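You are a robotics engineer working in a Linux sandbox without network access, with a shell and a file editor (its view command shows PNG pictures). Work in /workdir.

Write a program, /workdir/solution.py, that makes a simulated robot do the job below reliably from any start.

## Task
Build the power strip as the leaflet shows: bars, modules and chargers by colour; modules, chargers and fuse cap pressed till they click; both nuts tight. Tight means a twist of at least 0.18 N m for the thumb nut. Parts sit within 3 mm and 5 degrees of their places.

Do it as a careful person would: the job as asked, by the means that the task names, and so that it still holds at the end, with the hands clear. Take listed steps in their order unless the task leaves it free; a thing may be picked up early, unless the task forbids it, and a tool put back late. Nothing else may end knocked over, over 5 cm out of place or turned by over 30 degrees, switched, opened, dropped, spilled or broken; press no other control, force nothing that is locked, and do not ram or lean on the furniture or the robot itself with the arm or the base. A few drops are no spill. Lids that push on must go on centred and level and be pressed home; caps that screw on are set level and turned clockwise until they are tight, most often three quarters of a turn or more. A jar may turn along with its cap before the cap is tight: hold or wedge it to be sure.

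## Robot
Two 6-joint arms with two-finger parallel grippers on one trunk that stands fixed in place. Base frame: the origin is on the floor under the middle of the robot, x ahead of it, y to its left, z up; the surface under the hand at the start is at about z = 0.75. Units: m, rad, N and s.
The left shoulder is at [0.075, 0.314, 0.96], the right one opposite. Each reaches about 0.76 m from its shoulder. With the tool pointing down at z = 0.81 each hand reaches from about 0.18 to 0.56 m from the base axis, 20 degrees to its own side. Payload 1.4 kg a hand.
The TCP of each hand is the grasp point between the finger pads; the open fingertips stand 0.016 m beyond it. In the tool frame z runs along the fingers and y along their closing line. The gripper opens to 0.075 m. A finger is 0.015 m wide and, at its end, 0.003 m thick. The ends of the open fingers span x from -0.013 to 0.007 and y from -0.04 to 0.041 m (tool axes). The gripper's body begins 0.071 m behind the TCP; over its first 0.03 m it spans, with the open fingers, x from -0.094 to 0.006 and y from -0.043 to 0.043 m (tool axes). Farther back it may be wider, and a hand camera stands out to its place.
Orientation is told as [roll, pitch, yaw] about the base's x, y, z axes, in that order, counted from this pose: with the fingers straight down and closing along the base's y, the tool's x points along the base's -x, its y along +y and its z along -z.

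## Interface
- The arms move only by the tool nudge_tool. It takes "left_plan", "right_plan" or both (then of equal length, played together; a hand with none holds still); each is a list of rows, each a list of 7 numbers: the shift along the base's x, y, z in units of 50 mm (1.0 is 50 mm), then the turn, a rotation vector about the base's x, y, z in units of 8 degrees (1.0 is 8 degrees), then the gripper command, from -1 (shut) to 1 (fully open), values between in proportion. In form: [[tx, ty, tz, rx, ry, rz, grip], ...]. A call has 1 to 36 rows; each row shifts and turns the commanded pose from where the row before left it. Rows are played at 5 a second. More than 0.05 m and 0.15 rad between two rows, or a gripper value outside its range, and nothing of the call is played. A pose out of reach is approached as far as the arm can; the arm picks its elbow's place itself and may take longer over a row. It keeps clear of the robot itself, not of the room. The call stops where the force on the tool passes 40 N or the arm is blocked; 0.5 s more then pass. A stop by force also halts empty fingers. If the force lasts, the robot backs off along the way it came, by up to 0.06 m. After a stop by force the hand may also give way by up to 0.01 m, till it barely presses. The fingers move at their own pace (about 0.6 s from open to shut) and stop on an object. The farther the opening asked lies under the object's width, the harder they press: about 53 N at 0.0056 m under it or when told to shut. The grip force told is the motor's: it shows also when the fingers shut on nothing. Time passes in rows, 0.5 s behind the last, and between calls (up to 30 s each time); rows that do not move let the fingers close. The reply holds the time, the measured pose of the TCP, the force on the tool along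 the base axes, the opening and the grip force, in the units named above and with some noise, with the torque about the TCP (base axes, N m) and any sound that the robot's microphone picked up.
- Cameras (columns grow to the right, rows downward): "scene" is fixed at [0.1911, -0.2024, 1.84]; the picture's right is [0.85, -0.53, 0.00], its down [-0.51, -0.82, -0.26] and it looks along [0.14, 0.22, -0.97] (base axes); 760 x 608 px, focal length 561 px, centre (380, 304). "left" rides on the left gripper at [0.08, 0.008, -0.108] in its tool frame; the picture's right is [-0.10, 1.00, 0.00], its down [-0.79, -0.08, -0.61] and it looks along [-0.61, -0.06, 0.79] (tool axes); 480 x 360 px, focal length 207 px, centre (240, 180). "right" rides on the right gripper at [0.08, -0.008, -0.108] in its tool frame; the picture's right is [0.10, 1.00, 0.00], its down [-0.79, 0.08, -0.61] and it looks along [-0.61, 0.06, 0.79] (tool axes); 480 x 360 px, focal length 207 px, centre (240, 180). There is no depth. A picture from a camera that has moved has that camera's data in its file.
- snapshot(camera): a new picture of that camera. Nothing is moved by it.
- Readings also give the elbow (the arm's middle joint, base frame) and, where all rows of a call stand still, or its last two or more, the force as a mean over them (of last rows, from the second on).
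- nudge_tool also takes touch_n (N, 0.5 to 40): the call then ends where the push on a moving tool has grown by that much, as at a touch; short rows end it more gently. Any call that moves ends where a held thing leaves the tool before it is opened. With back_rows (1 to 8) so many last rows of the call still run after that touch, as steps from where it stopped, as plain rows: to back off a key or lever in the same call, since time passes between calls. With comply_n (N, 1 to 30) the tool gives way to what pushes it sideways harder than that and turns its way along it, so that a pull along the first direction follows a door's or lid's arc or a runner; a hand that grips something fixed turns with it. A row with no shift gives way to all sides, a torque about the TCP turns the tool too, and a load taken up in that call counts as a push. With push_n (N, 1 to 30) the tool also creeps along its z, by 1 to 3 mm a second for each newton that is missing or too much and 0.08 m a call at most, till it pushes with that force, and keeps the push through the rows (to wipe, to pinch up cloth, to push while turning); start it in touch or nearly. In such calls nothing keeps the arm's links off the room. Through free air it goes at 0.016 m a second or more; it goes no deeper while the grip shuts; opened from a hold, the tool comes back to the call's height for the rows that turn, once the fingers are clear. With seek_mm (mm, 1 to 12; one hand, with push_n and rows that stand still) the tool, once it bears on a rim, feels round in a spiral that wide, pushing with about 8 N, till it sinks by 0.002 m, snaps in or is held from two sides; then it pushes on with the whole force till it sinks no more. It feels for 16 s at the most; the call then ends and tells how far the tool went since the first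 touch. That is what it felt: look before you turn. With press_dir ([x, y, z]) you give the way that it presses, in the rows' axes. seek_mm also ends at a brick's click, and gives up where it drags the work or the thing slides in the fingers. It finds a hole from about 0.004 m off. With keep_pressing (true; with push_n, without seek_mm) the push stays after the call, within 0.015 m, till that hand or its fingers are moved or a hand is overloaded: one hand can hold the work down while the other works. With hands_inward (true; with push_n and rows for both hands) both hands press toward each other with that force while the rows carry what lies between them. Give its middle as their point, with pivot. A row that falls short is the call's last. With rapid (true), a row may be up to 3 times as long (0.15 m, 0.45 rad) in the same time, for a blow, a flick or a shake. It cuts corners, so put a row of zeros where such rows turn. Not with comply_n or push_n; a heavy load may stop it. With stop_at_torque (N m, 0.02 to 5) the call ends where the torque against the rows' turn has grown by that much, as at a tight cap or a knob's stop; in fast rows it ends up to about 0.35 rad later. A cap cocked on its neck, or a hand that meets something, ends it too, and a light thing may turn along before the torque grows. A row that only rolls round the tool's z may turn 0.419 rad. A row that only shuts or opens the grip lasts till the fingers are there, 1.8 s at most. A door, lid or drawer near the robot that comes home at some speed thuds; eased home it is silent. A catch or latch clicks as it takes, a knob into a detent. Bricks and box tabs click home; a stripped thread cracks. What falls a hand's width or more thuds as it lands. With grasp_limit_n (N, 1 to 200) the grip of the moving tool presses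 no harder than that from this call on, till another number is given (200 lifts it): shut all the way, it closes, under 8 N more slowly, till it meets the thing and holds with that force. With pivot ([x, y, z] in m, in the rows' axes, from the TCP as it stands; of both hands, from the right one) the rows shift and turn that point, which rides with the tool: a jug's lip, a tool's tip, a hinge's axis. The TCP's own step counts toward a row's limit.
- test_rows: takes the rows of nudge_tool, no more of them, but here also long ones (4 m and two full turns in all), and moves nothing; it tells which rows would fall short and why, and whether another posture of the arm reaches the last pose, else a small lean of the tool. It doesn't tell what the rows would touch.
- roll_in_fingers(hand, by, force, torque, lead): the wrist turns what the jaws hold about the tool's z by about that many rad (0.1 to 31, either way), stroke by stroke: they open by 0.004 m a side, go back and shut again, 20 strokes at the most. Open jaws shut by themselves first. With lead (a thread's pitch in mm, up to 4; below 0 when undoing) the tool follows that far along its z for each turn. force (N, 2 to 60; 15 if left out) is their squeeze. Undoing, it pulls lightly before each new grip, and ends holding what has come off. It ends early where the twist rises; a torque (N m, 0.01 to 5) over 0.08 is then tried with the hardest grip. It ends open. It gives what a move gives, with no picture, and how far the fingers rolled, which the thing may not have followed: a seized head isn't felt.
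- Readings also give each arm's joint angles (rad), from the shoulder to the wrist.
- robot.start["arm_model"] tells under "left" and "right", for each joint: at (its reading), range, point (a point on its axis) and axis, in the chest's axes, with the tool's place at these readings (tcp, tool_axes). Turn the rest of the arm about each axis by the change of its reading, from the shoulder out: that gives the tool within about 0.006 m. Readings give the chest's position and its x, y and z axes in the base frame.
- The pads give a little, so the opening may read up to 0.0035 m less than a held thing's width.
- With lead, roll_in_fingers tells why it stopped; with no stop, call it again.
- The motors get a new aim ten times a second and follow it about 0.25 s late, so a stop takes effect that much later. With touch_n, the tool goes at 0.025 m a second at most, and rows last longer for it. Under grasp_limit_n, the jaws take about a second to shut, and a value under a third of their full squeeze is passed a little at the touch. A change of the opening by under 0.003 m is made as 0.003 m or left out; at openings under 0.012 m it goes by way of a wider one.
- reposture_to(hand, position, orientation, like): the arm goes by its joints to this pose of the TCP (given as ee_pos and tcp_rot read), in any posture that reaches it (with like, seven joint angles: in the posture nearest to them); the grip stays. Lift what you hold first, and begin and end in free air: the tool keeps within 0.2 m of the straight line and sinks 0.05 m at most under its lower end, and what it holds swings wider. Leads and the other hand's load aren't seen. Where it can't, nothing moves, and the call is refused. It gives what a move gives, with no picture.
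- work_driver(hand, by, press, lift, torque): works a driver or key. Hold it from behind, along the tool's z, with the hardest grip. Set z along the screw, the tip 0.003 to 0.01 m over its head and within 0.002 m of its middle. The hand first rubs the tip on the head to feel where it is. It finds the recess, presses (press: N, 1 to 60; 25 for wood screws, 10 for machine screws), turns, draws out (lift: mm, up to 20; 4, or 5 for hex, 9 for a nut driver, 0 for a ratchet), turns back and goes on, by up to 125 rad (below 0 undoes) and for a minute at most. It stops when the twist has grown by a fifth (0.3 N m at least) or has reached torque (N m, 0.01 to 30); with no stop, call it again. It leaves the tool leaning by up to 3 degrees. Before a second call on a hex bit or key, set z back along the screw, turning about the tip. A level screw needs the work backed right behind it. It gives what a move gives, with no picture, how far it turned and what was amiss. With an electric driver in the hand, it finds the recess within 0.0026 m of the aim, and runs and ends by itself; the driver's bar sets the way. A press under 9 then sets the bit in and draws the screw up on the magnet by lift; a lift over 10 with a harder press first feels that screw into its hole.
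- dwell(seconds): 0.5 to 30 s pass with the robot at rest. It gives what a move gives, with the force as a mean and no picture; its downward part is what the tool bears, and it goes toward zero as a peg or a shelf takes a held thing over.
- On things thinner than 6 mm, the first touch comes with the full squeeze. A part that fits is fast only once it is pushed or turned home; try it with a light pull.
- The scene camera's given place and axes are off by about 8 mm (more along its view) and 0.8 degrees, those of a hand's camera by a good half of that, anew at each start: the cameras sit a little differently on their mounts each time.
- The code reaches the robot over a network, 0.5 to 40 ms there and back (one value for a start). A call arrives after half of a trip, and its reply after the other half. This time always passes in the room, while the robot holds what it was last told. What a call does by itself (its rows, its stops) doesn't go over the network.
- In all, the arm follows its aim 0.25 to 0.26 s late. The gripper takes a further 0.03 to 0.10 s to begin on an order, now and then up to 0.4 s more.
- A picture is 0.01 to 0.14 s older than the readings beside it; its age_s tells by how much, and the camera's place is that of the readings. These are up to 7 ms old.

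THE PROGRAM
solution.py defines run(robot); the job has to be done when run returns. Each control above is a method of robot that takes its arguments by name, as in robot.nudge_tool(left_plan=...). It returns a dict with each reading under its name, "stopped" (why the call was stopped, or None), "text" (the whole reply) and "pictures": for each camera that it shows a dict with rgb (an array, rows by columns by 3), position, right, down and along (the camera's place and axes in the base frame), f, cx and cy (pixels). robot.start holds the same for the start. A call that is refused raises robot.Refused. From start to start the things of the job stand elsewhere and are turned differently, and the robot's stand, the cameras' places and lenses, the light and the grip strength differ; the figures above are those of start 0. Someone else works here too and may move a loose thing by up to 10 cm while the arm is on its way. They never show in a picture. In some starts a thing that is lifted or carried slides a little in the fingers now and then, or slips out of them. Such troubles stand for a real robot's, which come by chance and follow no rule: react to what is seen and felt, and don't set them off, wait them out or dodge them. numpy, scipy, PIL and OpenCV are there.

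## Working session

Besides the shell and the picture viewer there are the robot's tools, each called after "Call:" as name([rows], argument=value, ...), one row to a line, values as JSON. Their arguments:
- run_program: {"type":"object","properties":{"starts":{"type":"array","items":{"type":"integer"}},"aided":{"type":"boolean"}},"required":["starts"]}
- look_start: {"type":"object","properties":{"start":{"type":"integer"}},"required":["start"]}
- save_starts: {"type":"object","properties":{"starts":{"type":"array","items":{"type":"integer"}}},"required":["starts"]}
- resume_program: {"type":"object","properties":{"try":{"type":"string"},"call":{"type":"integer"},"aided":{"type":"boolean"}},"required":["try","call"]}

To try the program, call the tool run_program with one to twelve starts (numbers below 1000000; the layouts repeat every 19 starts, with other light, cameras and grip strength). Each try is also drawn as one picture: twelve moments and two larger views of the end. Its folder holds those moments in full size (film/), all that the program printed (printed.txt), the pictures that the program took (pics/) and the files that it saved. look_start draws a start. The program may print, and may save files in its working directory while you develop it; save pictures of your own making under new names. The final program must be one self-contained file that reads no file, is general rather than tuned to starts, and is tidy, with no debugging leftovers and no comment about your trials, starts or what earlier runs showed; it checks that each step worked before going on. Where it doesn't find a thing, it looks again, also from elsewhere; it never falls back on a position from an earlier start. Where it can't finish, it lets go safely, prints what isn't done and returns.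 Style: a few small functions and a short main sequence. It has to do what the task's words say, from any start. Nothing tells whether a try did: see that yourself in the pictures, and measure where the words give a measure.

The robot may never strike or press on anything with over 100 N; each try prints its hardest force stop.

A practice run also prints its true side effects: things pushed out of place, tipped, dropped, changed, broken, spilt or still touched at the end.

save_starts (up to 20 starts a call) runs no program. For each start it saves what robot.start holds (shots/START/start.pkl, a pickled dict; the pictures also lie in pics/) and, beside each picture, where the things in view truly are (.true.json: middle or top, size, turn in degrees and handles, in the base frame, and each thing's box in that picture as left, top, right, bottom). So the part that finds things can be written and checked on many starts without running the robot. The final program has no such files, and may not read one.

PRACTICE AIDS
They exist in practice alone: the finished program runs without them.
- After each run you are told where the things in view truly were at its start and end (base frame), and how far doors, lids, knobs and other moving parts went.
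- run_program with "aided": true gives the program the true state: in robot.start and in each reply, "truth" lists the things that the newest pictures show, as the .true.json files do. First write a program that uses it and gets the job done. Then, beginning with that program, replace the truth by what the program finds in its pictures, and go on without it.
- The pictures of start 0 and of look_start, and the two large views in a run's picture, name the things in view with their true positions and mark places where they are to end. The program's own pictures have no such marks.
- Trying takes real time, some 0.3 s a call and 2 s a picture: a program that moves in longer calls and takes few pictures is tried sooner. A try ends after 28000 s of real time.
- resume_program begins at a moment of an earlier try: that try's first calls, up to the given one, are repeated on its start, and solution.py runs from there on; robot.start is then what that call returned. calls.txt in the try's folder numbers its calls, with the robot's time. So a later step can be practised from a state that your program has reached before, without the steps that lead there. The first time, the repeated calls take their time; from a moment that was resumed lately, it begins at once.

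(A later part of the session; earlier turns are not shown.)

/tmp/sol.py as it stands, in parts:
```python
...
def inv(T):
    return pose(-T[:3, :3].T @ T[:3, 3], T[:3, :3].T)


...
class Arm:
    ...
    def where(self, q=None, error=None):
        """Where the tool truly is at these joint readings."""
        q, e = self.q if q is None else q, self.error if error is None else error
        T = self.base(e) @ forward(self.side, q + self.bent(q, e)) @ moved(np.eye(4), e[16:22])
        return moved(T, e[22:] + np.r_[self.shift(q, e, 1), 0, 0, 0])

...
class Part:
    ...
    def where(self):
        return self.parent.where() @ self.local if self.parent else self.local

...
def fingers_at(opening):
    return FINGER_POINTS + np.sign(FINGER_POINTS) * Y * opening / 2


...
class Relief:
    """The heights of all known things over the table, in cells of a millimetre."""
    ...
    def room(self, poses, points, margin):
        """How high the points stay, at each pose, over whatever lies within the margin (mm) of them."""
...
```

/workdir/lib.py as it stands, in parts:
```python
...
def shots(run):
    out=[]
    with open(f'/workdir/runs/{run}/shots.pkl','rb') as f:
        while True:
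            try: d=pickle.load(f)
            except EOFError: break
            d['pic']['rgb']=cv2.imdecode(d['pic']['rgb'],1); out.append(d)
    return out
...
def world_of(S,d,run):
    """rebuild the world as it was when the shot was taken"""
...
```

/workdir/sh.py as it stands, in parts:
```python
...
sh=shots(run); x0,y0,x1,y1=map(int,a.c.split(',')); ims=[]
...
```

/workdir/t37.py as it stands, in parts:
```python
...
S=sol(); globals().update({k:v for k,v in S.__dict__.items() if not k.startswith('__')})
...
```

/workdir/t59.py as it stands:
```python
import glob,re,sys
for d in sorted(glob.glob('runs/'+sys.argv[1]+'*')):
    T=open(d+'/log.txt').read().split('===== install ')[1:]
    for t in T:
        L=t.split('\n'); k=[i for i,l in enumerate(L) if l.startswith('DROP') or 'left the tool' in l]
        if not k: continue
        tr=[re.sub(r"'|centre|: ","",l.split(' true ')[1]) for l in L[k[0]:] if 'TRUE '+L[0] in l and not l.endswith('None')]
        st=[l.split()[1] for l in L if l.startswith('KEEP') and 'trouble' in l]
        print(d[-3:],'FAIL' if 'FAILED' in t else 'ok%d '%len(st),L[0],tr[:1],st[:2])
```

View /workdir/v/b.png

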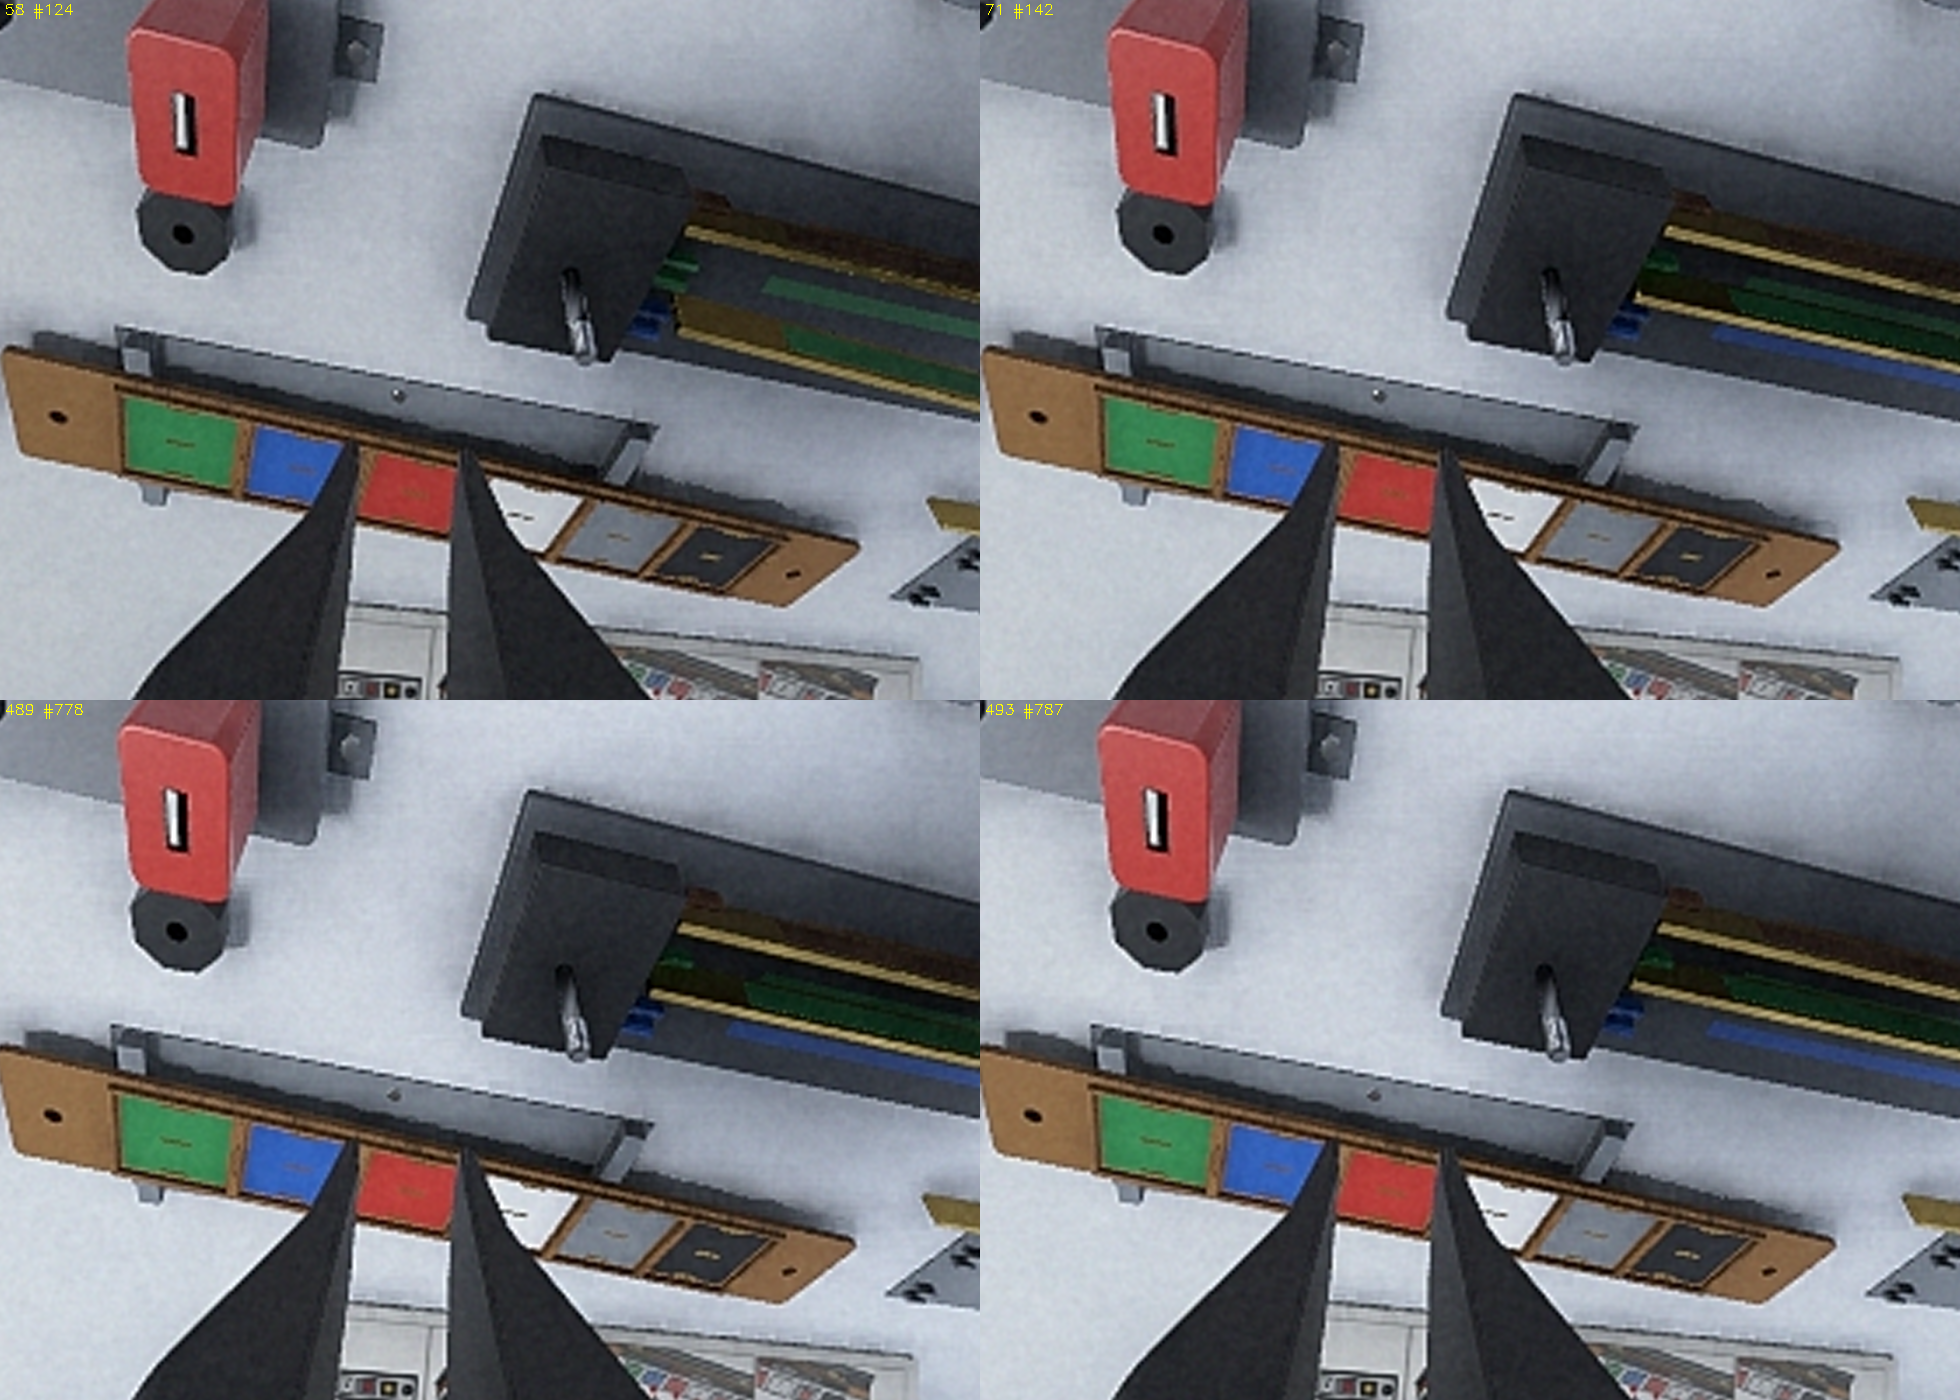

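```bash
cd /workdir && export OMP_NUM_THREADS=1 && cat t37.py | head -30; cat > t60.py <<'E'
from t37 import *
run='042_start191'; sh=shots(run)
for i in (57,70,72,488):
    w,arm,v=world_of(S,sh[i],run)
    ch=w.parts[0]; H=arm.where(); L=S.inv(ch.where())@H
    bar=arm.held
    rel=S.Relief(w,[bar])
    print(i,L[:3,3]*1e3,'tool z',L[:3,2].round(2),'tool y',L[:3,1].round(2),'fing room',rel.room(H[None],S.fingers_at(0.003),0)*1e3,'bulk',rel.room(H[None],S.BULK_POINTS,0)*1e3,rel.room(H[None],S.BULK_POINTS,7)*1e3,'pad in bar',(S.inv(bar.local)@S.PAD)[:3,3]*1e3, arm.q/S.DEG, arm.width)
E
python3 t60.py; python3 sh.py 042_start191 57 70 488 492 -s 3 -c 90,20,390,260 -n
```

```text
from lib import *
import sys,glob
S=sol(); globals().update({k:v for k,v in S.__dict__.items() if not k.startswith('__')})
np.set_printoptions(precision=3,suppress=True)
def state(f):
    class R: start=None; Refused=Exception
    return S.revive(R,open(glob.glob(f)[0],'rb').read())[0]
if __name__=='__main__':
  rig=state('runs/034_start81/state_224_trouble.pkl'); w=rig.world
  part=[p for p in w.parts if p.name=='deck'][0]
  print(part.where(), rig.chassis.where())
  G=Grasps(part); h=part.where()@G.taken; g=rig.chassis.where()@seats(part)[0]@G.held
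  R=Relief(w,[part])
  for a in w.arms:
    c0=reach_costs(a,h,.015); c1=reach_costs(a,g,.045)
    print(a.name,np.isfinite(c0).sum(),np.isfinite(c1).sum(),np.isfinite(c0+c1).sum(), a.error[6:12]/DEG, a.error[:3]*1e3)
    for i in np.flatnonzero(np.isfinite(c0))[::12]:
        print(i,G.widths[i],c0[i],c1[i],crowd_costs(R,h[[i]],G.widths[[i]]),crowd_costs(R,g[[i]],G.widths[[i]]),(a.joints_for(h[i])/DEG).round(),(a.joints_for(g[i])/DEG).round())
57 [-222.204  148.601   54.951] tool z [ 0.5   0.34 -0.79] tool y [-0.    0.92  0.39] fing room [37.637] bulk [84.353] [68.357] pad in bar [32.79  -0.2    3.092] [ -5.866  67.127  45.638  38.731 -26.998 -77.796] 0.0023
70 [-39.379   0.143  34.845] tool z [ 0.58 -0.01 -0.82] tool y [-0.    1.   -0.01] fing room [10.014] bulk [41.472] [0.638] pad in bar [34.171 -0.441  4.65 ] [-25.603  63.541  54.023  43.306 -31.659 -52.891] 0.0023
72 [-39.734   0.721  34.559] tool z [ 0.57 -0.01 -0.82] tool y [ 0.    1.   -0.01] fing room [9.721] bulk [41.512] [0.663] pad in bar [34.193 -0.465  4.685] [-25.586  63.641  53.882  43.396 -31.541 -53.017] 0.0023
488 [-39.919   0.802  32.433] tool z [ 0.58 -0.04 -0.81] tool y [ 0.    1.   -0.05] fing room [7.559] bulk [37.288] [-3.09] pad in bar [34.198 -0.408  5.23 ] [-25.045  65.908  49.914  46.707 -33.067 -53.047] 0.0023
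```

View /workdir/v/a.png

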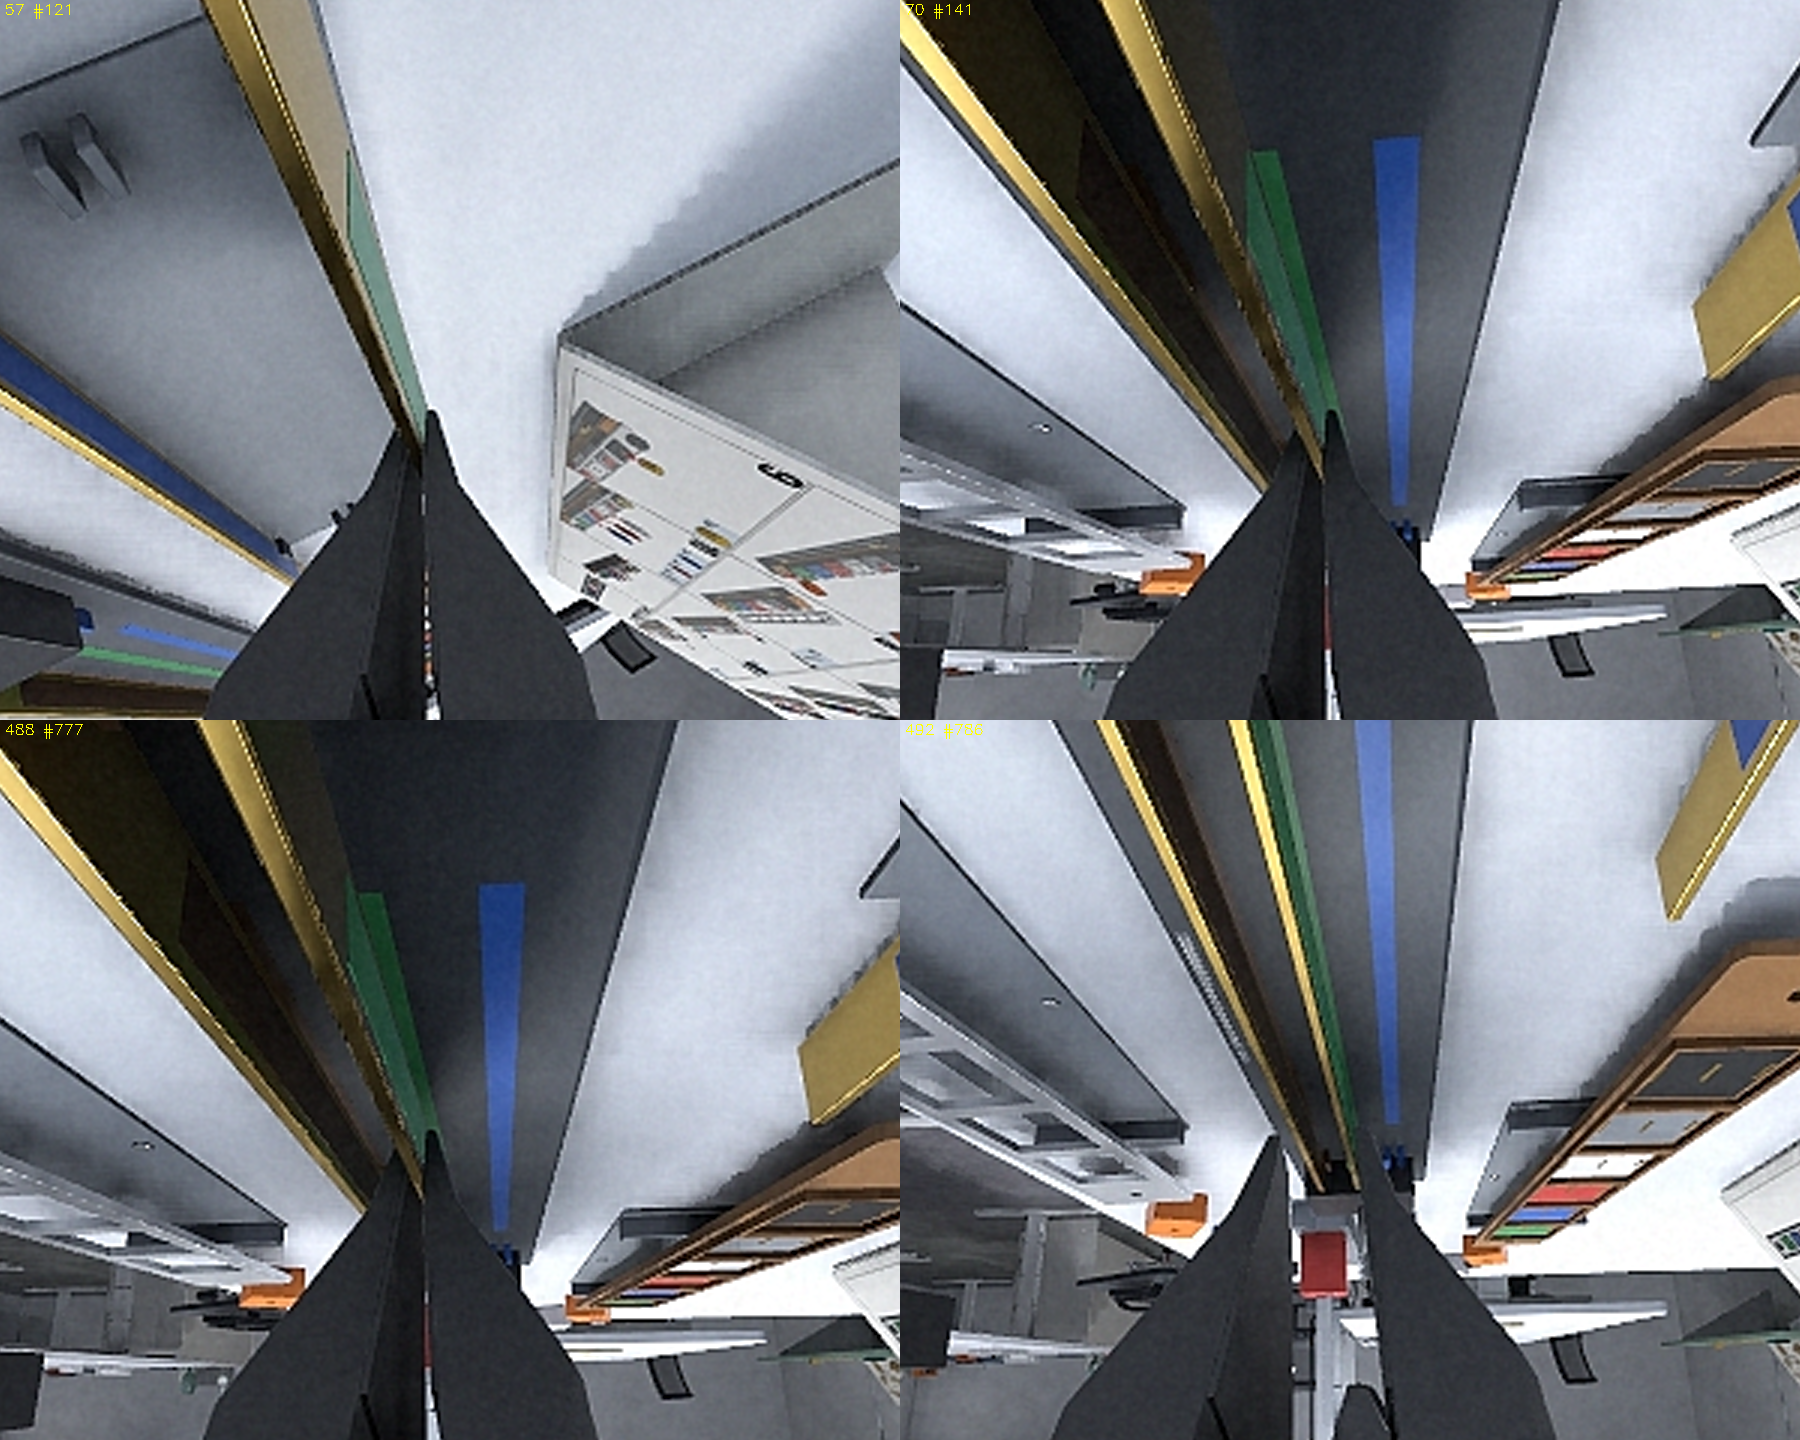

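```bash
cd /workdir && ./st 042_start194 '===== install red charger' 75 '^see|shot|miss|route|KEEP|^#' 170 | cut -c1-130; echo ....;  ./st 042_start194 'TROUBLE red charger' 22 '^see|shot|miss|route|KEEP|^#' 170 | cut -c1-130
```

```text
===== install red charger
way red charger 18.2102 [(0, 3548, 52), (0, 1828, 1)] 2 42
guess red charger [391.1 -108.5 762.2] [-1. 0. 0.] 0.8226
guess red charger [347.5 -114.5 762.2] [-1. 0. 0.] 0.5853
 TRUE red charger est [376.8 -111.2 762.3] -118.0 true None
 TRUE red charger est [376. -109.6 788.6] -101.4 true None
in hand [0.6 -0. 3. -0.6 -0.6 -0.2] 0.0429
way red charger 10.4858 [(0, 1828, 1)] 2 2
 TRUE red charger est [472.4 616.9 760.7] -85.3 true None
 TRUE red charger est [471.6 616.2 787.3] -146.9 true None
in hand [-0.8 -0.2 1.9 -0.4 -0.1 0.4] 0.0323
 off 40.2 [0.1 1.3 25.2 -0.6 0.1 0.1] [0. -0.] False [0. 0.3 -1. ]
 off 25.8 [-0.5 -0.1 18.1 -0.4 0.2 -0. ] [0. -0.] False [-1.2 -0.1 0. ]
 off 18.3 [0.2 0.3 17.4 -0.1 -0.1 0. ] [0. -0.] False [0.8 -0.9 1.2]
 off 17.2 [1.1 0.1 17.3 0.1 -0.4 -0.2] [0. -0.] False [-0.3 -0.4 3.5]
 off 17.5 [0.1 0.1 22. -0.2 0.1 0.2] [-0. 0.] True [0.6 0. -0.8]
 off 22.2 [-0.2 -0.5 17.7 -0.2 0.1 0.1] [-0. 0.] False [-0.7 0.1 0.2]
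 off 17.5 [0.2 -0.3 17.4 0.2 0. -0.2] [-0. 0.] False [-0.1 0.1 1.5]
 off 17.2 [1.1 -0.6 17.2 -0.2 -0.6 0.1] [-0. 0.] False [-0.9 0.7 2.3]
 off 17.5 [-0.2 1.1 25.1 -0.3 0.1 0.1] [0. -0.4] True [0.3 -0.5 -1.5]
 off 25.6 [-0.2 1. 21.1 0.2 -0.1 0.2] [0. -0.4] False [0.6 0.1 1.2]
 off 20.8 [-0.6 -0. 17.2 -0.2 -0. -0.1] [0. -0.4] False [-0.3 0.4 1.5]
 off 17.5 [0. -0.5 17.6 -0.1 -0.3 0. ] [0. -0.4] False [-0.5 1.5 3.2]
 off 17.6 [-0.3 0.3 21.4 -0.3 -0. 0.1] [0.3 0.4] True [0.3 0.5 -0.2]
 off 21.6 [0.2 1. 18.7 -0. -0.1 0.1] [0.3 0.4] False [-0.2 0.7 0.7]
 off 18.8 [0.3 0.3 17.7 -0. -0.1 -0.1] [0.3 0.4] False [-1.7 0.6 1.6]
 off 17.8 [0.5 0.4 17.7 0. -0.2 -0. ] [0.3 0.4] False [-0.8 1.4 2.5]
 off 17.8 [-0.3 0.5 22.8 -0.5 0.2 -0.4] [-0.6 -0.1] True [-0.5 0.2 -0.9]
 off 22.9 [0.2 0.1 20.7 0.2 -0.1 0.1] [-0.6 -0.1] False [0.4 0.4 0. ]
 off 20.9 [-0.5 -0.8 17.6 -0.2 0.1 -0. ] [-0.6 -0.1] False [0. 0.2 -0.1]
 off 17.5 [0.9 -0.5 17.8 0.1 -0.8 -0.1] [-0.6 -0.1] False [-0.4 0. 3.5]
 off 18.1 [-1.3 -0.5 22. -0.4 0.2 0.1] [0.6 -0.4] True [-0.7 1.2 -1.1]
 off 22.1 [0.1 -0.7 17.9 0. -0.1 0.1] [0.6 -0.4] False [-0.3 0.4 0.1]
 off 17.7 [1. -0.8 17.2 0. -0.1 -0. ] [0.6 -0.4] False [-1.4 0.5 1.1]
 off 17.3 [1.6 -0.7 17.5 0.3 -0.6 -0. ] [0.6 -0.4] False [-0.5 1.4 2.9]
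 off 17.5 [0.1 0.8 23.6 0. -0.1 -0.5] [-0.2 0.8] True [0. 0.6 0.2]
 off 23.9 [-0.4 0.7 18.4 -0. 0.1 0.3] [-0.2 0.8] False [0.6 -0.5 0.7]
 off 18.3 [1.1 0.9 18. 0.1 -0.4 -0.4] [-0.2 0.8] False [-1.5 -0.1 2.2]
 off 18.2 [-1.1 -1.1 21.9 -0.6 0.3 0.1] [-0.4 -0.8] True [0.7 0.1 -2. ]
 off 21.9 [-0. 0.6 18.5 0.2 0. -0. ] [-0.4 -0.8] False [-0.5 0. -0.4]
 off 19.0 [-0.5 -0.2 18. 0.1 -0. 0.1] [-0.4 -0.8] False [-0.7 0.3 0.9]
 off 17.7 [-0.3 -0.4 17.8 0.2 -0.1 -0. ] [-0.4 -0.8] False [0. 0.7 1.5]
 off 17.8 [1.1 -0.4 17.8 0.4 -0.8 -0.1] [-0.4 -0.8] False [-0.4 0.9 1.9]
 off 18.0 [-0. 1.1 23.5 -0.1 0. 0.3] [0.9 0.3] True [0.9 -0.2 -0.1]
 off 23.7 [1.8 1.4 20.3 0.4 -0.2 -0.1] [0.9 0.3] False [0.5 -0.3 -0.6]
 off 20.2 [1. -0.1 18.9 -0.1 0. -0.1] [0.9 0.3] False [-0.4 0.4 -0.2]
 off 18.9 [0.7 -0.3 17.1 -0.2 0.1 0.1] [0.9 0.3] False [0.6 -0.4 0.4]
 off 17.1 [1.3 -0.5 17. -0.3 -0.1 0.1] [0.9 0.3] False [-1.5 0.7 2.6]
 off 17.2 [-0.6 0.4 24.2 -0.1 0.2 -0.3] [-0.9 0.4] True [-0.4 -0.2 -0.7]
 off 24.2 [-1.3 1.1 20.6 -0.1 0. 0.1] [-0.9 0.4] False [-0.6 -0.6 -0.7]
 off 20.8 [-1.7 0. 18. -0.1 0.1 -0. ] [-0.9 0.4] False [-0.6 0.8 1.4]
 off 18.1 [-1.6 0.4 18.2 -0. -0.1 0. ] [-0.9 0.4] False [-1.2 1.4 2.7]
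 off 18.2 [0.2 -0.5 21.4 -0.2 0.2 0.1] [0.5 -1. ] True [0.2 -0.3 -0.8]
 off 21.5 [0.6 -0.8 17.5 0.2 -0.1 0.1] [0.5 -1. ] False [0.2 0.1 -0.6]
 off 17.4 [1.3 -0.2 17.2 0.2 -0.3 -0.1] [0.5 -1. ] False [0. 0.3 1.2]
 off 17.3 [2.2 -0.6 17.1 0.3 -0.5 -0.1] [0.5 -1. ] False [-1.6 0.3 3.3]
 off 17.4 [0.4 0.5 22.4 -0.1 -0.2 0. ] [0.3 1.1] True [-0.5 -0.4 -1.5]
 off 22.6 [0.9 2.6 20. 0.2 -0.1 0.2] [0.3 1.1] False [-0.5 -0.3 0.3]
 off 19.9 [0.1 1.4 17.5 -0.1 0.1 0. ] [0.3 1.1] False [-1.6 0.3 1.5]
 off 17.7 [1.7 1.7 18. 0.1 -0.4 -0. ] [0.3 1.1] False [0.1 0.2 1.9]
 off 18.0 [-0.5 -1. 21.7 -0.2 0.2 -0.1] [-1. -0.6] True [0.2 -0.1 -0.7]
 off 21.8 [-1.6 0. 18.7 -0.1 0.1 0.1] [-1. -0.6] False [0.6 -0.1 -0.4]
 off 18.6 [-0.7 -0.6 17.8 -0. -0.4 0. ] [-1. -0.6] False [0.3 0.2 0.9]
 off 17.8 [0.3 -0.4 18. 0.1 -0.9 0. ] [-1. -0.6] False [1.5 1.7 4.1]
 off 18.0 [1.2 -1.1 23.6 -0.6 0. 0.1] [1.2 -0.3] True [0.4 0.1 -1.2]
 off 24.1 [1.6 -1. 20.1 -0.1 0.1 -0.4] [1.2 -0.3] False [-1.8 0. 0.4]
 off 19.8 [1.7 -0.3 16.6 0.1 0. -0.1] [1.2 -0.3] False [-0.3 -0.5 0.8]
 off 17.2 [1.6 -0.2 17.1 0.1 0. -0.1] [1.2 -0.3] False [0.1 1.2 1.6]
 off 17.3 [3.1 -0.5 17.7 0. -0.6 -0.1] [1.2 -0.3] False [-3.2 1.8 4.4]
 off 17.6 [-0.1 2.5 22.3 -0. -0. -0. ] [-0.7 1.1] True [0.7 -0.5 -0.3]
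TROUBLE red charger it does not go in
way red charger 10.6005 [(0, 1827, 1)] 2 2
 TRUE red charger est [468.7 617.5 760.8] -167.3 true None
 TRUE red charger est [468.2 616.9 787.6] -141.3 true None
in hand [1.9 -0.1 0.5 -0.1 0.1 0. ] 0.032
....
TROUBLE red charger it does not go in
way red charger 10.6005 [(0, 1827, 1)] 2 2
 TRUE red charger est [468.7 617.5 760.8] -167.3 true None
 TRUE red charger est [468.2 616.9 787.6] -141.3 true None
in hand [1.9 -0.1 0.5 -0.1 0.1 0. ] 0.032
 off 43.6 [-1.3 -1.1 26.6 -0.7 0.7 0.2] [0. -0.] False [-0.7 -0.6 -0.3]
 off 26.9 [0.1 -0.6 18.7 -0.8 0.5 0.1] [0. -0.] False [0.2 0.3 0.3]
 off 19.4 [-0.2 -0.7 15.4 -0.4 0.3 -0.1] [0. -0.] False [0.7 -0.6 0.1]
 off 15.4 [0.9 -0.8 14.9 -0.7 -0.5 -0.3] [0. -0.] False [-2.6 1.9 0.7]
 off 15.3 [0.2 -0.5 15.3 -0.6 -0.4 -0. ] [0. -0.] False [-2.1 2.2 4.1]
 off 15.4 [-0.8 -0.3 17.8 -0.9 0.1 -0. ] [-0. 0.] True [-0.3 -0.4 -0.6]
 off 18.1 [0. -0.3 16.1 -0.3 -0.1 -0.1] [-0. 0.] False [-2. -0.1 0.8]
 off 15.9 [1.4 -0.5 15.6 -0.1 -0.5 -0.2] [-0. 0.] False [-1.1 -0.4 2.4]
 off 15.8 [0.6 -0.2 21.2 -0.4 -0.2 0.1] [0. -0.4] True [-0.3 -0.5 -0.8]
 off 21.7 [0.7 -0.5 20.6 -0.1 -0.2 -0.3] [0. -0.4] False [-0.8 -0.2 0.2]
 off 20.8 [0.4 -0.1 16.3 -0.1 -0.2 0.2] [0. -0.4] False [-1.4 0.6 0.9]
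 off 16.2 [0.4 -0.3 16.1 0.1 -0.2 0.1] [0. -0.4] False [-1.1 1.2 1.3]
 off 16.0 [0.2 -0.4 15.9 0.2 -0.3 0. ] [0. -0.4] False [-1.9 1.3 2.8]
 off 15.9 [0.2 -0.7 20.7 -0.6 -0. -0.1] [0.3 0.4] True [-0.6 -0.3 -0.2]
 off 21.3 [0.5 -0.4 19.6 -0.1 -0.2 0.2] [0.3 0.4] False [-1. -0.2 -0.4]
 off 19.6 [0.1 -0.6 15.9 -0.1 -0. -0.2] [0.3 0.4] False [0.6 0.5 -0.8]
 off 15.8 [0.1 -0.5 15.4 -0.3 0. 0.1] [0.3 0.4] False [-1.6 2.6 2.2]
```

```bash
cd /workdir && ./st 042_start194 'TROUBLE red charger' 70 '^see|shot|miss|route|KEEP|^#' 170 | cut -c1-130 | sed -n '23,$p' | sed '/=====/,$d' | tail -12; sed -n '/KEEP.*over red charger/,$p' runs/042_start194/log.txt | head -24 | sed -E 's/ +/ /g; s/\[ /[/g'| cut -c1-120; cat > t61.py <<'E'
import sys,glob,re,collections
# misses per part kind over runs
tot=collections.defaultdict(list)
for f in sorted(sum([glob.glob('runs/%s_start*/log.txt'%r) for r in sys.argv[1:]],[])):
    name=None; n=0
    for l in open(f):
        if l.startswith('====='):
            if name: tot[name.split()[-1]].append((n,f.split('/')[1],name))
            name=l.split('install ')[1].strip(); n=0
        elif l.startswith('  off') and ' True ' in l: n+=1
    if name: tot[name.split()[-1]].append((n,f.split('/')[1],name))
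for k,v in tot.items():
    c=collections.Counter(min(x[0],8) for x in v); print(k,sorted(c.items()),[x for x in v if x[0]>=7])
E
python3 t61.py 038 039 042
```

```text
 off 17.9 [0.5 -0.9 15.5 -0.1 -0.2 0. ] [0.6 -0.4] False [-0.8 -0.4 0.2]
 off 15.7 [0.4 -0.3 15.5 0.2 -0. -0.1] [0.6 -0.4] False [-2.2 0.1 1. ]
 off 15.6 [1.1 -0.9 15.4 -0.3 -0.4 0.2] [0.6 -0.4] False [-1.8 2.9 1.6]
 off 15.5 [-1.3 -0.1 19.1 -0.3 0.1 -0.2] [-0.2 0.8] True [-0.3 0.7 -2.1]
 off 19.5 [-0.6 -0.5 18.2 -0.2 -0.1 -0.1] [-0.2 0.8] False [-1.7 0.2 0.4]
 off 18.5 [-0.5 -0.5 15.1 -0.6 0.1 -0.1] [-0.2 0.8] False [-0.8 0.1 -0.6]
 off 15.1 [-0.2 -0.5 14.7 -0.5 0. -0.1] [-0.2 0.8] False [-1.2 1.2 2.7]
 off [1. -1.5 13.9 -1. -1.4 0.2]
PRESSED True 22 [-2.5 1.1 -0.3 -0.9 0.7 1. ]
PLACED red charger True [0. -1.3 1.2 -0.6 -0.4 0.6]
 TRUE red charger est [385.1 93.1 826.5] -88.1 true None
 TRUE chassis est [385.7 118.1 785.4] -88.7 true None
KEEP 1163 over red charger RSS 319 cpu 266
#1164 shot 468 right
see right chassis 379 0.89 False [-0.6 -0.1 0.1 0.1 -0. 0.1]
see right thumb nut 106 0.89 False [0. 0.5 -0.3 0.1 0.1 0. ]
see right red charger 130 0.88 False [0.6 0.9 -1.4 -0.4 0.1 -0.3]
#1165 shot 469 left
see left red charger 66 0.9 False [0. 0. 0. 0. 0. 0.]
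see left chassis 60 1.0 False [0.6 1. 0.4 -0.2 0.2 -0.1]
see left face plate 345 0.83 False [-0.5 0.5 -0.7 -0.2 -0. -0.1]
see left red module 25 0.98 False [-0. -0.1 -0.2 -0. -0. 0. ]
see left white charger 123 0.68 False [-0.2 0.8 -0.3 0.1 0.1 -0.2]
see left white module 50 0.61 False [0.1 0.1 -0.3 0. 0. -0. ]
#1166 shot 470 left
see left red charger 66 0.9 False [0. 0. 0. 0. 0. 0.]
see left face plate 344 0.84 False [-0. -0.1 -0.1 -0. 0. -0. ]
see left red module 25 0.98 False [-0. -0. -0.1 -0. -0. 0. ]
see left white charger 123 0.69 False [-0.1 0.1 -0.1 -0. 0. -0. ]
see left white module 50 0.52 False [0.1 0. -0.1 0. 0. -0. ]
#1167 shot 471 right
see right chassis 379 0.89 False [-0. -0.1 0. 0.1 0. 0. ]
see right red module 104 0.86 False [-0.1 -0.2 0.4 0. -0. -0. ]
see right thumb nut 106 0.89 False [0. 0. -0. -0. 0. -0.]
see right red charger 123 0.88 False [0. 0. -0. 0.1 0.2 -0.1]
#1168 1759.2 l 3 at [385.9 97.8 870.3] lag [-1.4 -0.4 -4. ] F [0. 0.3 -1. ] w 32.3
bar [(0, 69), (1, 10), (2, 4), (3, 1), (7, 1), (8, 2)] [(72, '038_start129', 'green bar'), (7, '039_start150', 'brown bar'), (32, '042_start191', 'green bar')]
deck [(0, 28)] []
module [(0, 151), (1, 12), (2, 1)] []
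block [(0, 51), (1, 3)] []
plate [(0, 22), (1, 3), (2, 2)] []
nut [(0, 40), (1, 9), (2, 1), (4, 1)] []
fuse [(0, 14), (1, 8), (2, 2), (4, 1)] []
cap [(0, 11), (1, 8), (2, 2), (3, 2), (4, 2)] []
charger [(0, 51), (1, 12), (2, 6), (3, 1), (5, 2), (7, 1), (8, 2)] [(14, '038_start116', 'white charger'), (20, '042_start194', 'red charger'), (7, '042_start194', 'blue charger')]
```

```bash
cd /workdir && cat > t62.py <<'E'
import sys,glob,re,collections
n=0
for f in sorted(glob.glob('runs/0*_start*/log.txt')):
    if '/041' in f: continue
    name=None; out=[]; k=0
    for l in open(f):
        if l.startswith('====='): name=l.split('=====')[1].replace('install','').strip(); k+=1
        elif 'left the tool' in l: out.append((k,name,l.split()[1]))
        elif l.startswith('TROUBLE') and ('not held' in l): out.append((k,name,'not held'))
    if k>=3: n+=1
    if out: print(f.split('/')[1],k,out)
print(n)
E
python3 t62.py; python3 t59.py 041 | cut -c1-250
```

```text
018_start39 2 [(2, 'green bar', '211.1')]
018_start40 7 [(7, 'white module', '383.9')]
018_start45 2 [(2, 'green bar', '190.8')]
020_start39 2 [(2, 'green bar', '186.2'), (2, 'green bar', '265.4')]
032_start64 2 [(2, 'carry green bar', '195.0'), (2, 'carry green bar', '245.6'), (2, 'carry green bar', '261.8')]
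034_start83 2 [(2, 'green bar', '193.7'), (2, 'green bar', '228.0'), (2, 'green bar', '265.3'), (2, 'green bar', '298.6'), (2, 'green bar', '334.3'), (2, 'green bar', '369.2')]
034_start86 2 [(2, 'green bar', '183.2')]
036_start102 2 [(2, 'green bar', '198.8'), (2, 'green bar', '237.8'), (2, 'green bar', '279.5'), (2, 'green bar', '316.1'), (2, 'green bar', '353.4'), (2, 'green bar', '392.8')]
036_start98 16 [(12, 'end block', '845.3'), (16, 'fuse', 'not held')]
036_start99 20 [(3, 'blue bar', '258.5'), (19, 'red charger', '1980.0')]
038_start116 20 [(8, 'red module', '473.6')]
039_start136 20 [(2, 'green bar', '197.4')]
039_start140 1 [(1, 'brown bar', '156.9')]
042_start199 20 [(4, 'deck', '284.9'), (18, 'white charger', 'not held')]
52
152 FAIL green bar ['{[0.423, 0.182, 0.769], size[0.289, 0.003, 0.018], yaw146.0, tilt95, foot_top_z[0.75, 0.788]}'] ['112', '133']
153 ok1  green bar ['{[0.678, 0.164, 0.765], size[0.289, 0.003, 0.018], yaw-87.0, tilt11, foot_top_z[0.75, 0.78]}'] ['120']
153 ok1  grey module ['{[0.527, 0.12, 0.826], size[0.044, 0.044, 0.031], yaw110.0, tilt26, foot_top_z[0.8, 0.852]}'] ['331']
153 FAIL white module ['{[0.455, 0.187, 0.771], size[0.044, 0.044, 0.028], yaw171.0, tilt96, foot_top_z[0.748, 0.795]}'] ['396', '406']
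153 FAIL red module ['{[0.683, 0.051, 0.769], size[0.044, 0.044, 0.028], yaw0.0, tilt163, foot_top_z[0.749, 0.789]}'] ['453', '492']
153 ok1  blue module ['{[0.538, -0.053, 0.797], size[0.044, 0.044, 0.028], yaw-87.0, tilt0, foot_top_z[0.783, 0.811]}'] ['639']
153 ok1  end block ['{[0.403, 0.22, 0.76], size[0.034, 0.056, 0.02], yaw-40.0, tilt180, foot_top_z[0.75, 0.77]}'] ['795']
153 ok1  end block ['{[0.596, -0.281, 0.761], size[0.034, 0.056, 0.02], yaw-119.0, tilt2, foot_top_z[0.75, 0.772]}'] ['861']
153 ok1  face plate ['{[0.445, -0.026, 0.764], size[0.38, 0.058, 0.004], yaw-85.0, tilt0, foot_top_z[0.762, 0.766]}'] ['954']
153 ok3  fuse ['{[0.55, 0.3, 0.779], size[0.006, 0.006, 0.032], yaw-87.0, tilt0, foot_top_z[0.763, 0.795]}'] ['1406', '1416']
153 ok1  fuse cap ['{[0.647, 0.21, 0.764], size[0.021, 0.021, 0.024], yaw-171.0, tilt0, foot_top_z[0.752, 0.776]}'] ['1502']
153 FAIL white charger ['{[0.643, -0.414, 0.761], size[0.022, 0.033, 0.06], yaw-12.0, tilt90, foot_top_z[0.75, 0.772]}'] ['1567', '1821']
154 FAIL black module ['{[0.388, 0.084, 0.807], size[0.044, 0.044, 0.032], yaw-52.0, tilt82, foot_top_z[0.783, 0.831]}'] ['266', '289']
154 FAIL grey module ['{[0.469, 0.144, 0.767], size[0.044, 0.044, 0.031], yaw-95.0, tilt180, foot_top_z[0.752, 0.783]}'] ['354', '394']
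154 ok3  red module ['{[0.581, 0.046, 0.764], size[0.044, 0.044, 0.028], yaw14.0, tilt0, foot_top_z[0.75, 0.778]}'] ['607', '621']
154 FAIL blue module ['{[0.496, -0.052, 0.764], size[0.044, 0.044, 0.028], yaw81.0, tilt180, foot_top_z[0.75, 0.778]}'] ['700', '712']
156 FAIL green bar ['{[0.484, 0.215, 0.753], size[0.289, 0.003, 0.018], yaw-88.0, tilt90, foot_top_z[0.752, 0.755]}'] ['116', '126']
156 FAIL blue bar ['{[0.435, 0.16, 0.751], size[0.289, 0.003, 0.018], yaw-88.0, tilt90, foot_top_z[0.75, 0.753]}'] ['174', '184']
160 FAIL black module ['{[0.498, 0.055, 0.767], size[0.044, 0.044, 0.032], yaw-73.0, tilt167, foot_top_z[0.746, 0.789]}'] ['270', '299']
160 ok1  grey module ['{[0.396, 0.135, 0.765], size[0.044, 0.044, 0.031], yaw-82.0, tilt0, foot_top_z[0.75, 0.781]}'] ['370']
160 FAIL blue module ['{[0.268, -0.036, 0.771], size[0.044, 0.044, 0.028], yaw-106.0, tilt24, foot_top_z[0.75, 0.793]}'] ['507', '546']
160 FAIL green module ['{[0.371, -0.109, 0.774], size[0.044, 0.044, 0.028], yaw176.0, tilt131, foot_top_z[0.748, 0.8]}'] ['681', '718']
162 ok1  brown bar ['{[0.535, 0.232, 0.776], size[0.289, 0.003, 0.018], yaw-144.0, tilt6, foot_top_z[0.755, 0.797]}'] ['64']
162 FAIL green bar ['{[0.635, 0.223, 0.762], size[0.289, 0.003, 0.018], yaw-98.0, tilt91, foot_top_z[0.752, 0.772]}'] ['141', '162']
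162 ok1  blue bar ['{[0.52, 0.158, 0.767], size[0.289, 0.003, 0.018], yaw-87.0, tilt0, foot_top_z[0.758, 0.776]}'] ['210']
164 FAIL white module ['{[0.356, 0.483, 0.764], size[0.044, 0.044, 0.028], yaw83.0, tilt0, foot_top_z[0.75, 0.778]}'] ['395', '418']
164 ok1  green module ['{[0.451, 0.029, 0.764], size[0.044, 0.044, 0.028], yaw-45.0, tilt0, foot_top_z[0.75, 0.778]}'] ['580']
164 ok1  end block ['{[0.401, -0.159, 0.821], size[0.034, 0.056, 0.02], yaw80.0, tilt0, foot_top_z[0.811, 0.831]}'] ['643']
164 ok1  end block ['{[0.419, -0.46, 0.76], size[0.034, 0.056, 0.02], yaw139.0, tilt0, foot_top_z[0.75, 0.77]}'] ['714']
164 ok1  face plate ['{[0.29, -0.043, 0.764], size[0.38, 0.058, 0.004], yaw-97.0, tilt180, foot_top_z[0.762, 0.766]}'] ['780']
164 ok2  thumb nut ['{[0.499, 0.003, 0.763], size[0.029, 0.029, 0.017], yaw144.0, tilt90, foot_top_z[0.744, 0.782]}'] ['877', '891']
164 FAIL fuse ['{[0.415, 0.193, 0.753], size[0.006, 0.006, 0.032], yaw-160.0, tilt90, foot_top_z[0.749, 0.757]}'] ['1224', '1241']
164 FAIL fuse cap ['{[0.447, 0.149, 0.763], size[0.021, 0.021, 0.024], yaw-158.0, tilt172, foot_top_z[0.75, 0.777]}'] ['1290', '1479']
165 ok1  black module ['{[0.321, 0.334, 0.766], size[0.044, 0.044, 0.032], yaw-101.0, tilt0, foot_top_z[0.75, 0.782]}'] ['278']
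165 FAIL white module ['{[0.436, 0.278, 0.771], size[0.044, 0.044, 0.028], yaw-3.0, tilt96, foot_top_z[0.748, 0.795]}'] ['394', '404']
165 ok1  red module ['{[0.458, 0.109, 0.766], size[0.044, 0.044, 0.028], yaw5.0, tilt0, foot_top_z[0.752, 0.78]}'] ['491']
165 ok1  green module ['{[0.247, 0.227, 0.764], size[0.044, 0.044, 0.028], yaw137.0, tilt0, foot_top_z[0.75, 0.778]}'] ['589']
165 FAIL end block ['{[0.445, -0.297, 0.767], size[0.034, 0.056, 0.02], yaw-108.0, tilt90, foot_top_z[0.75, 0.784]}'] ['757', '767']
165 ok1  end block ['{[0.445, -0.297, 0.767], size[0.034, 0.056, 0.02], yaw-108.0, tilt90, foot_top_z[0.75, 0.784]}'] ['814']
165 FAIL face plate ['{[0.316, -0.021, 0.759], size[0.38, 0.058, 0.004], yaw-88.0, tilt14, foot_top_z[0.75, 0.768]}'] ['882', '893']
171 ok1  brown bar ['{[0.504, 0.229, 0.771], size[0.289, 0.003, 0.018], yaw-130.0, tilt90, foot_top_z[0.77, 0.773]}'] ['63']
171 ok1  blue bar ['{[0.42, 0.155, 0.767], size[0.289, 0.003, 0.018], yaw-87.0, tilt0, foot_top_z[0.758, 0.776]}'] ['238']
171 ok2  deck ['{[0.44, 0.085, 0.769], size[0.38, 0.056, 0.009], yaw-87.0, tilt34, foot_top_z[0.75, 0.789]}'] ['315', '354']
178 FAIL red module ['{[0.441, 0.144, 0.765], size[0.044, 0.044, 0.028], yaw-118.0, tilt177, foot_top_z[0.75, 0.781]}'] ['373', '388']
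178 FAIL white module ['{[0.385, 0.268, 0.772], size[0.044, 0.044, 0.028], yaw-61.0, tilt101, foot_top_z[0.748, 0.797]}'] ['477', '487']
178 FAIL grey module ['{[0.418, 0.201, 0.769], size[0.044, 0.044, 0.031], yaw151.0, tilt166, foot_top_z[0.749, 0.789]}'] ['535', '573']
```

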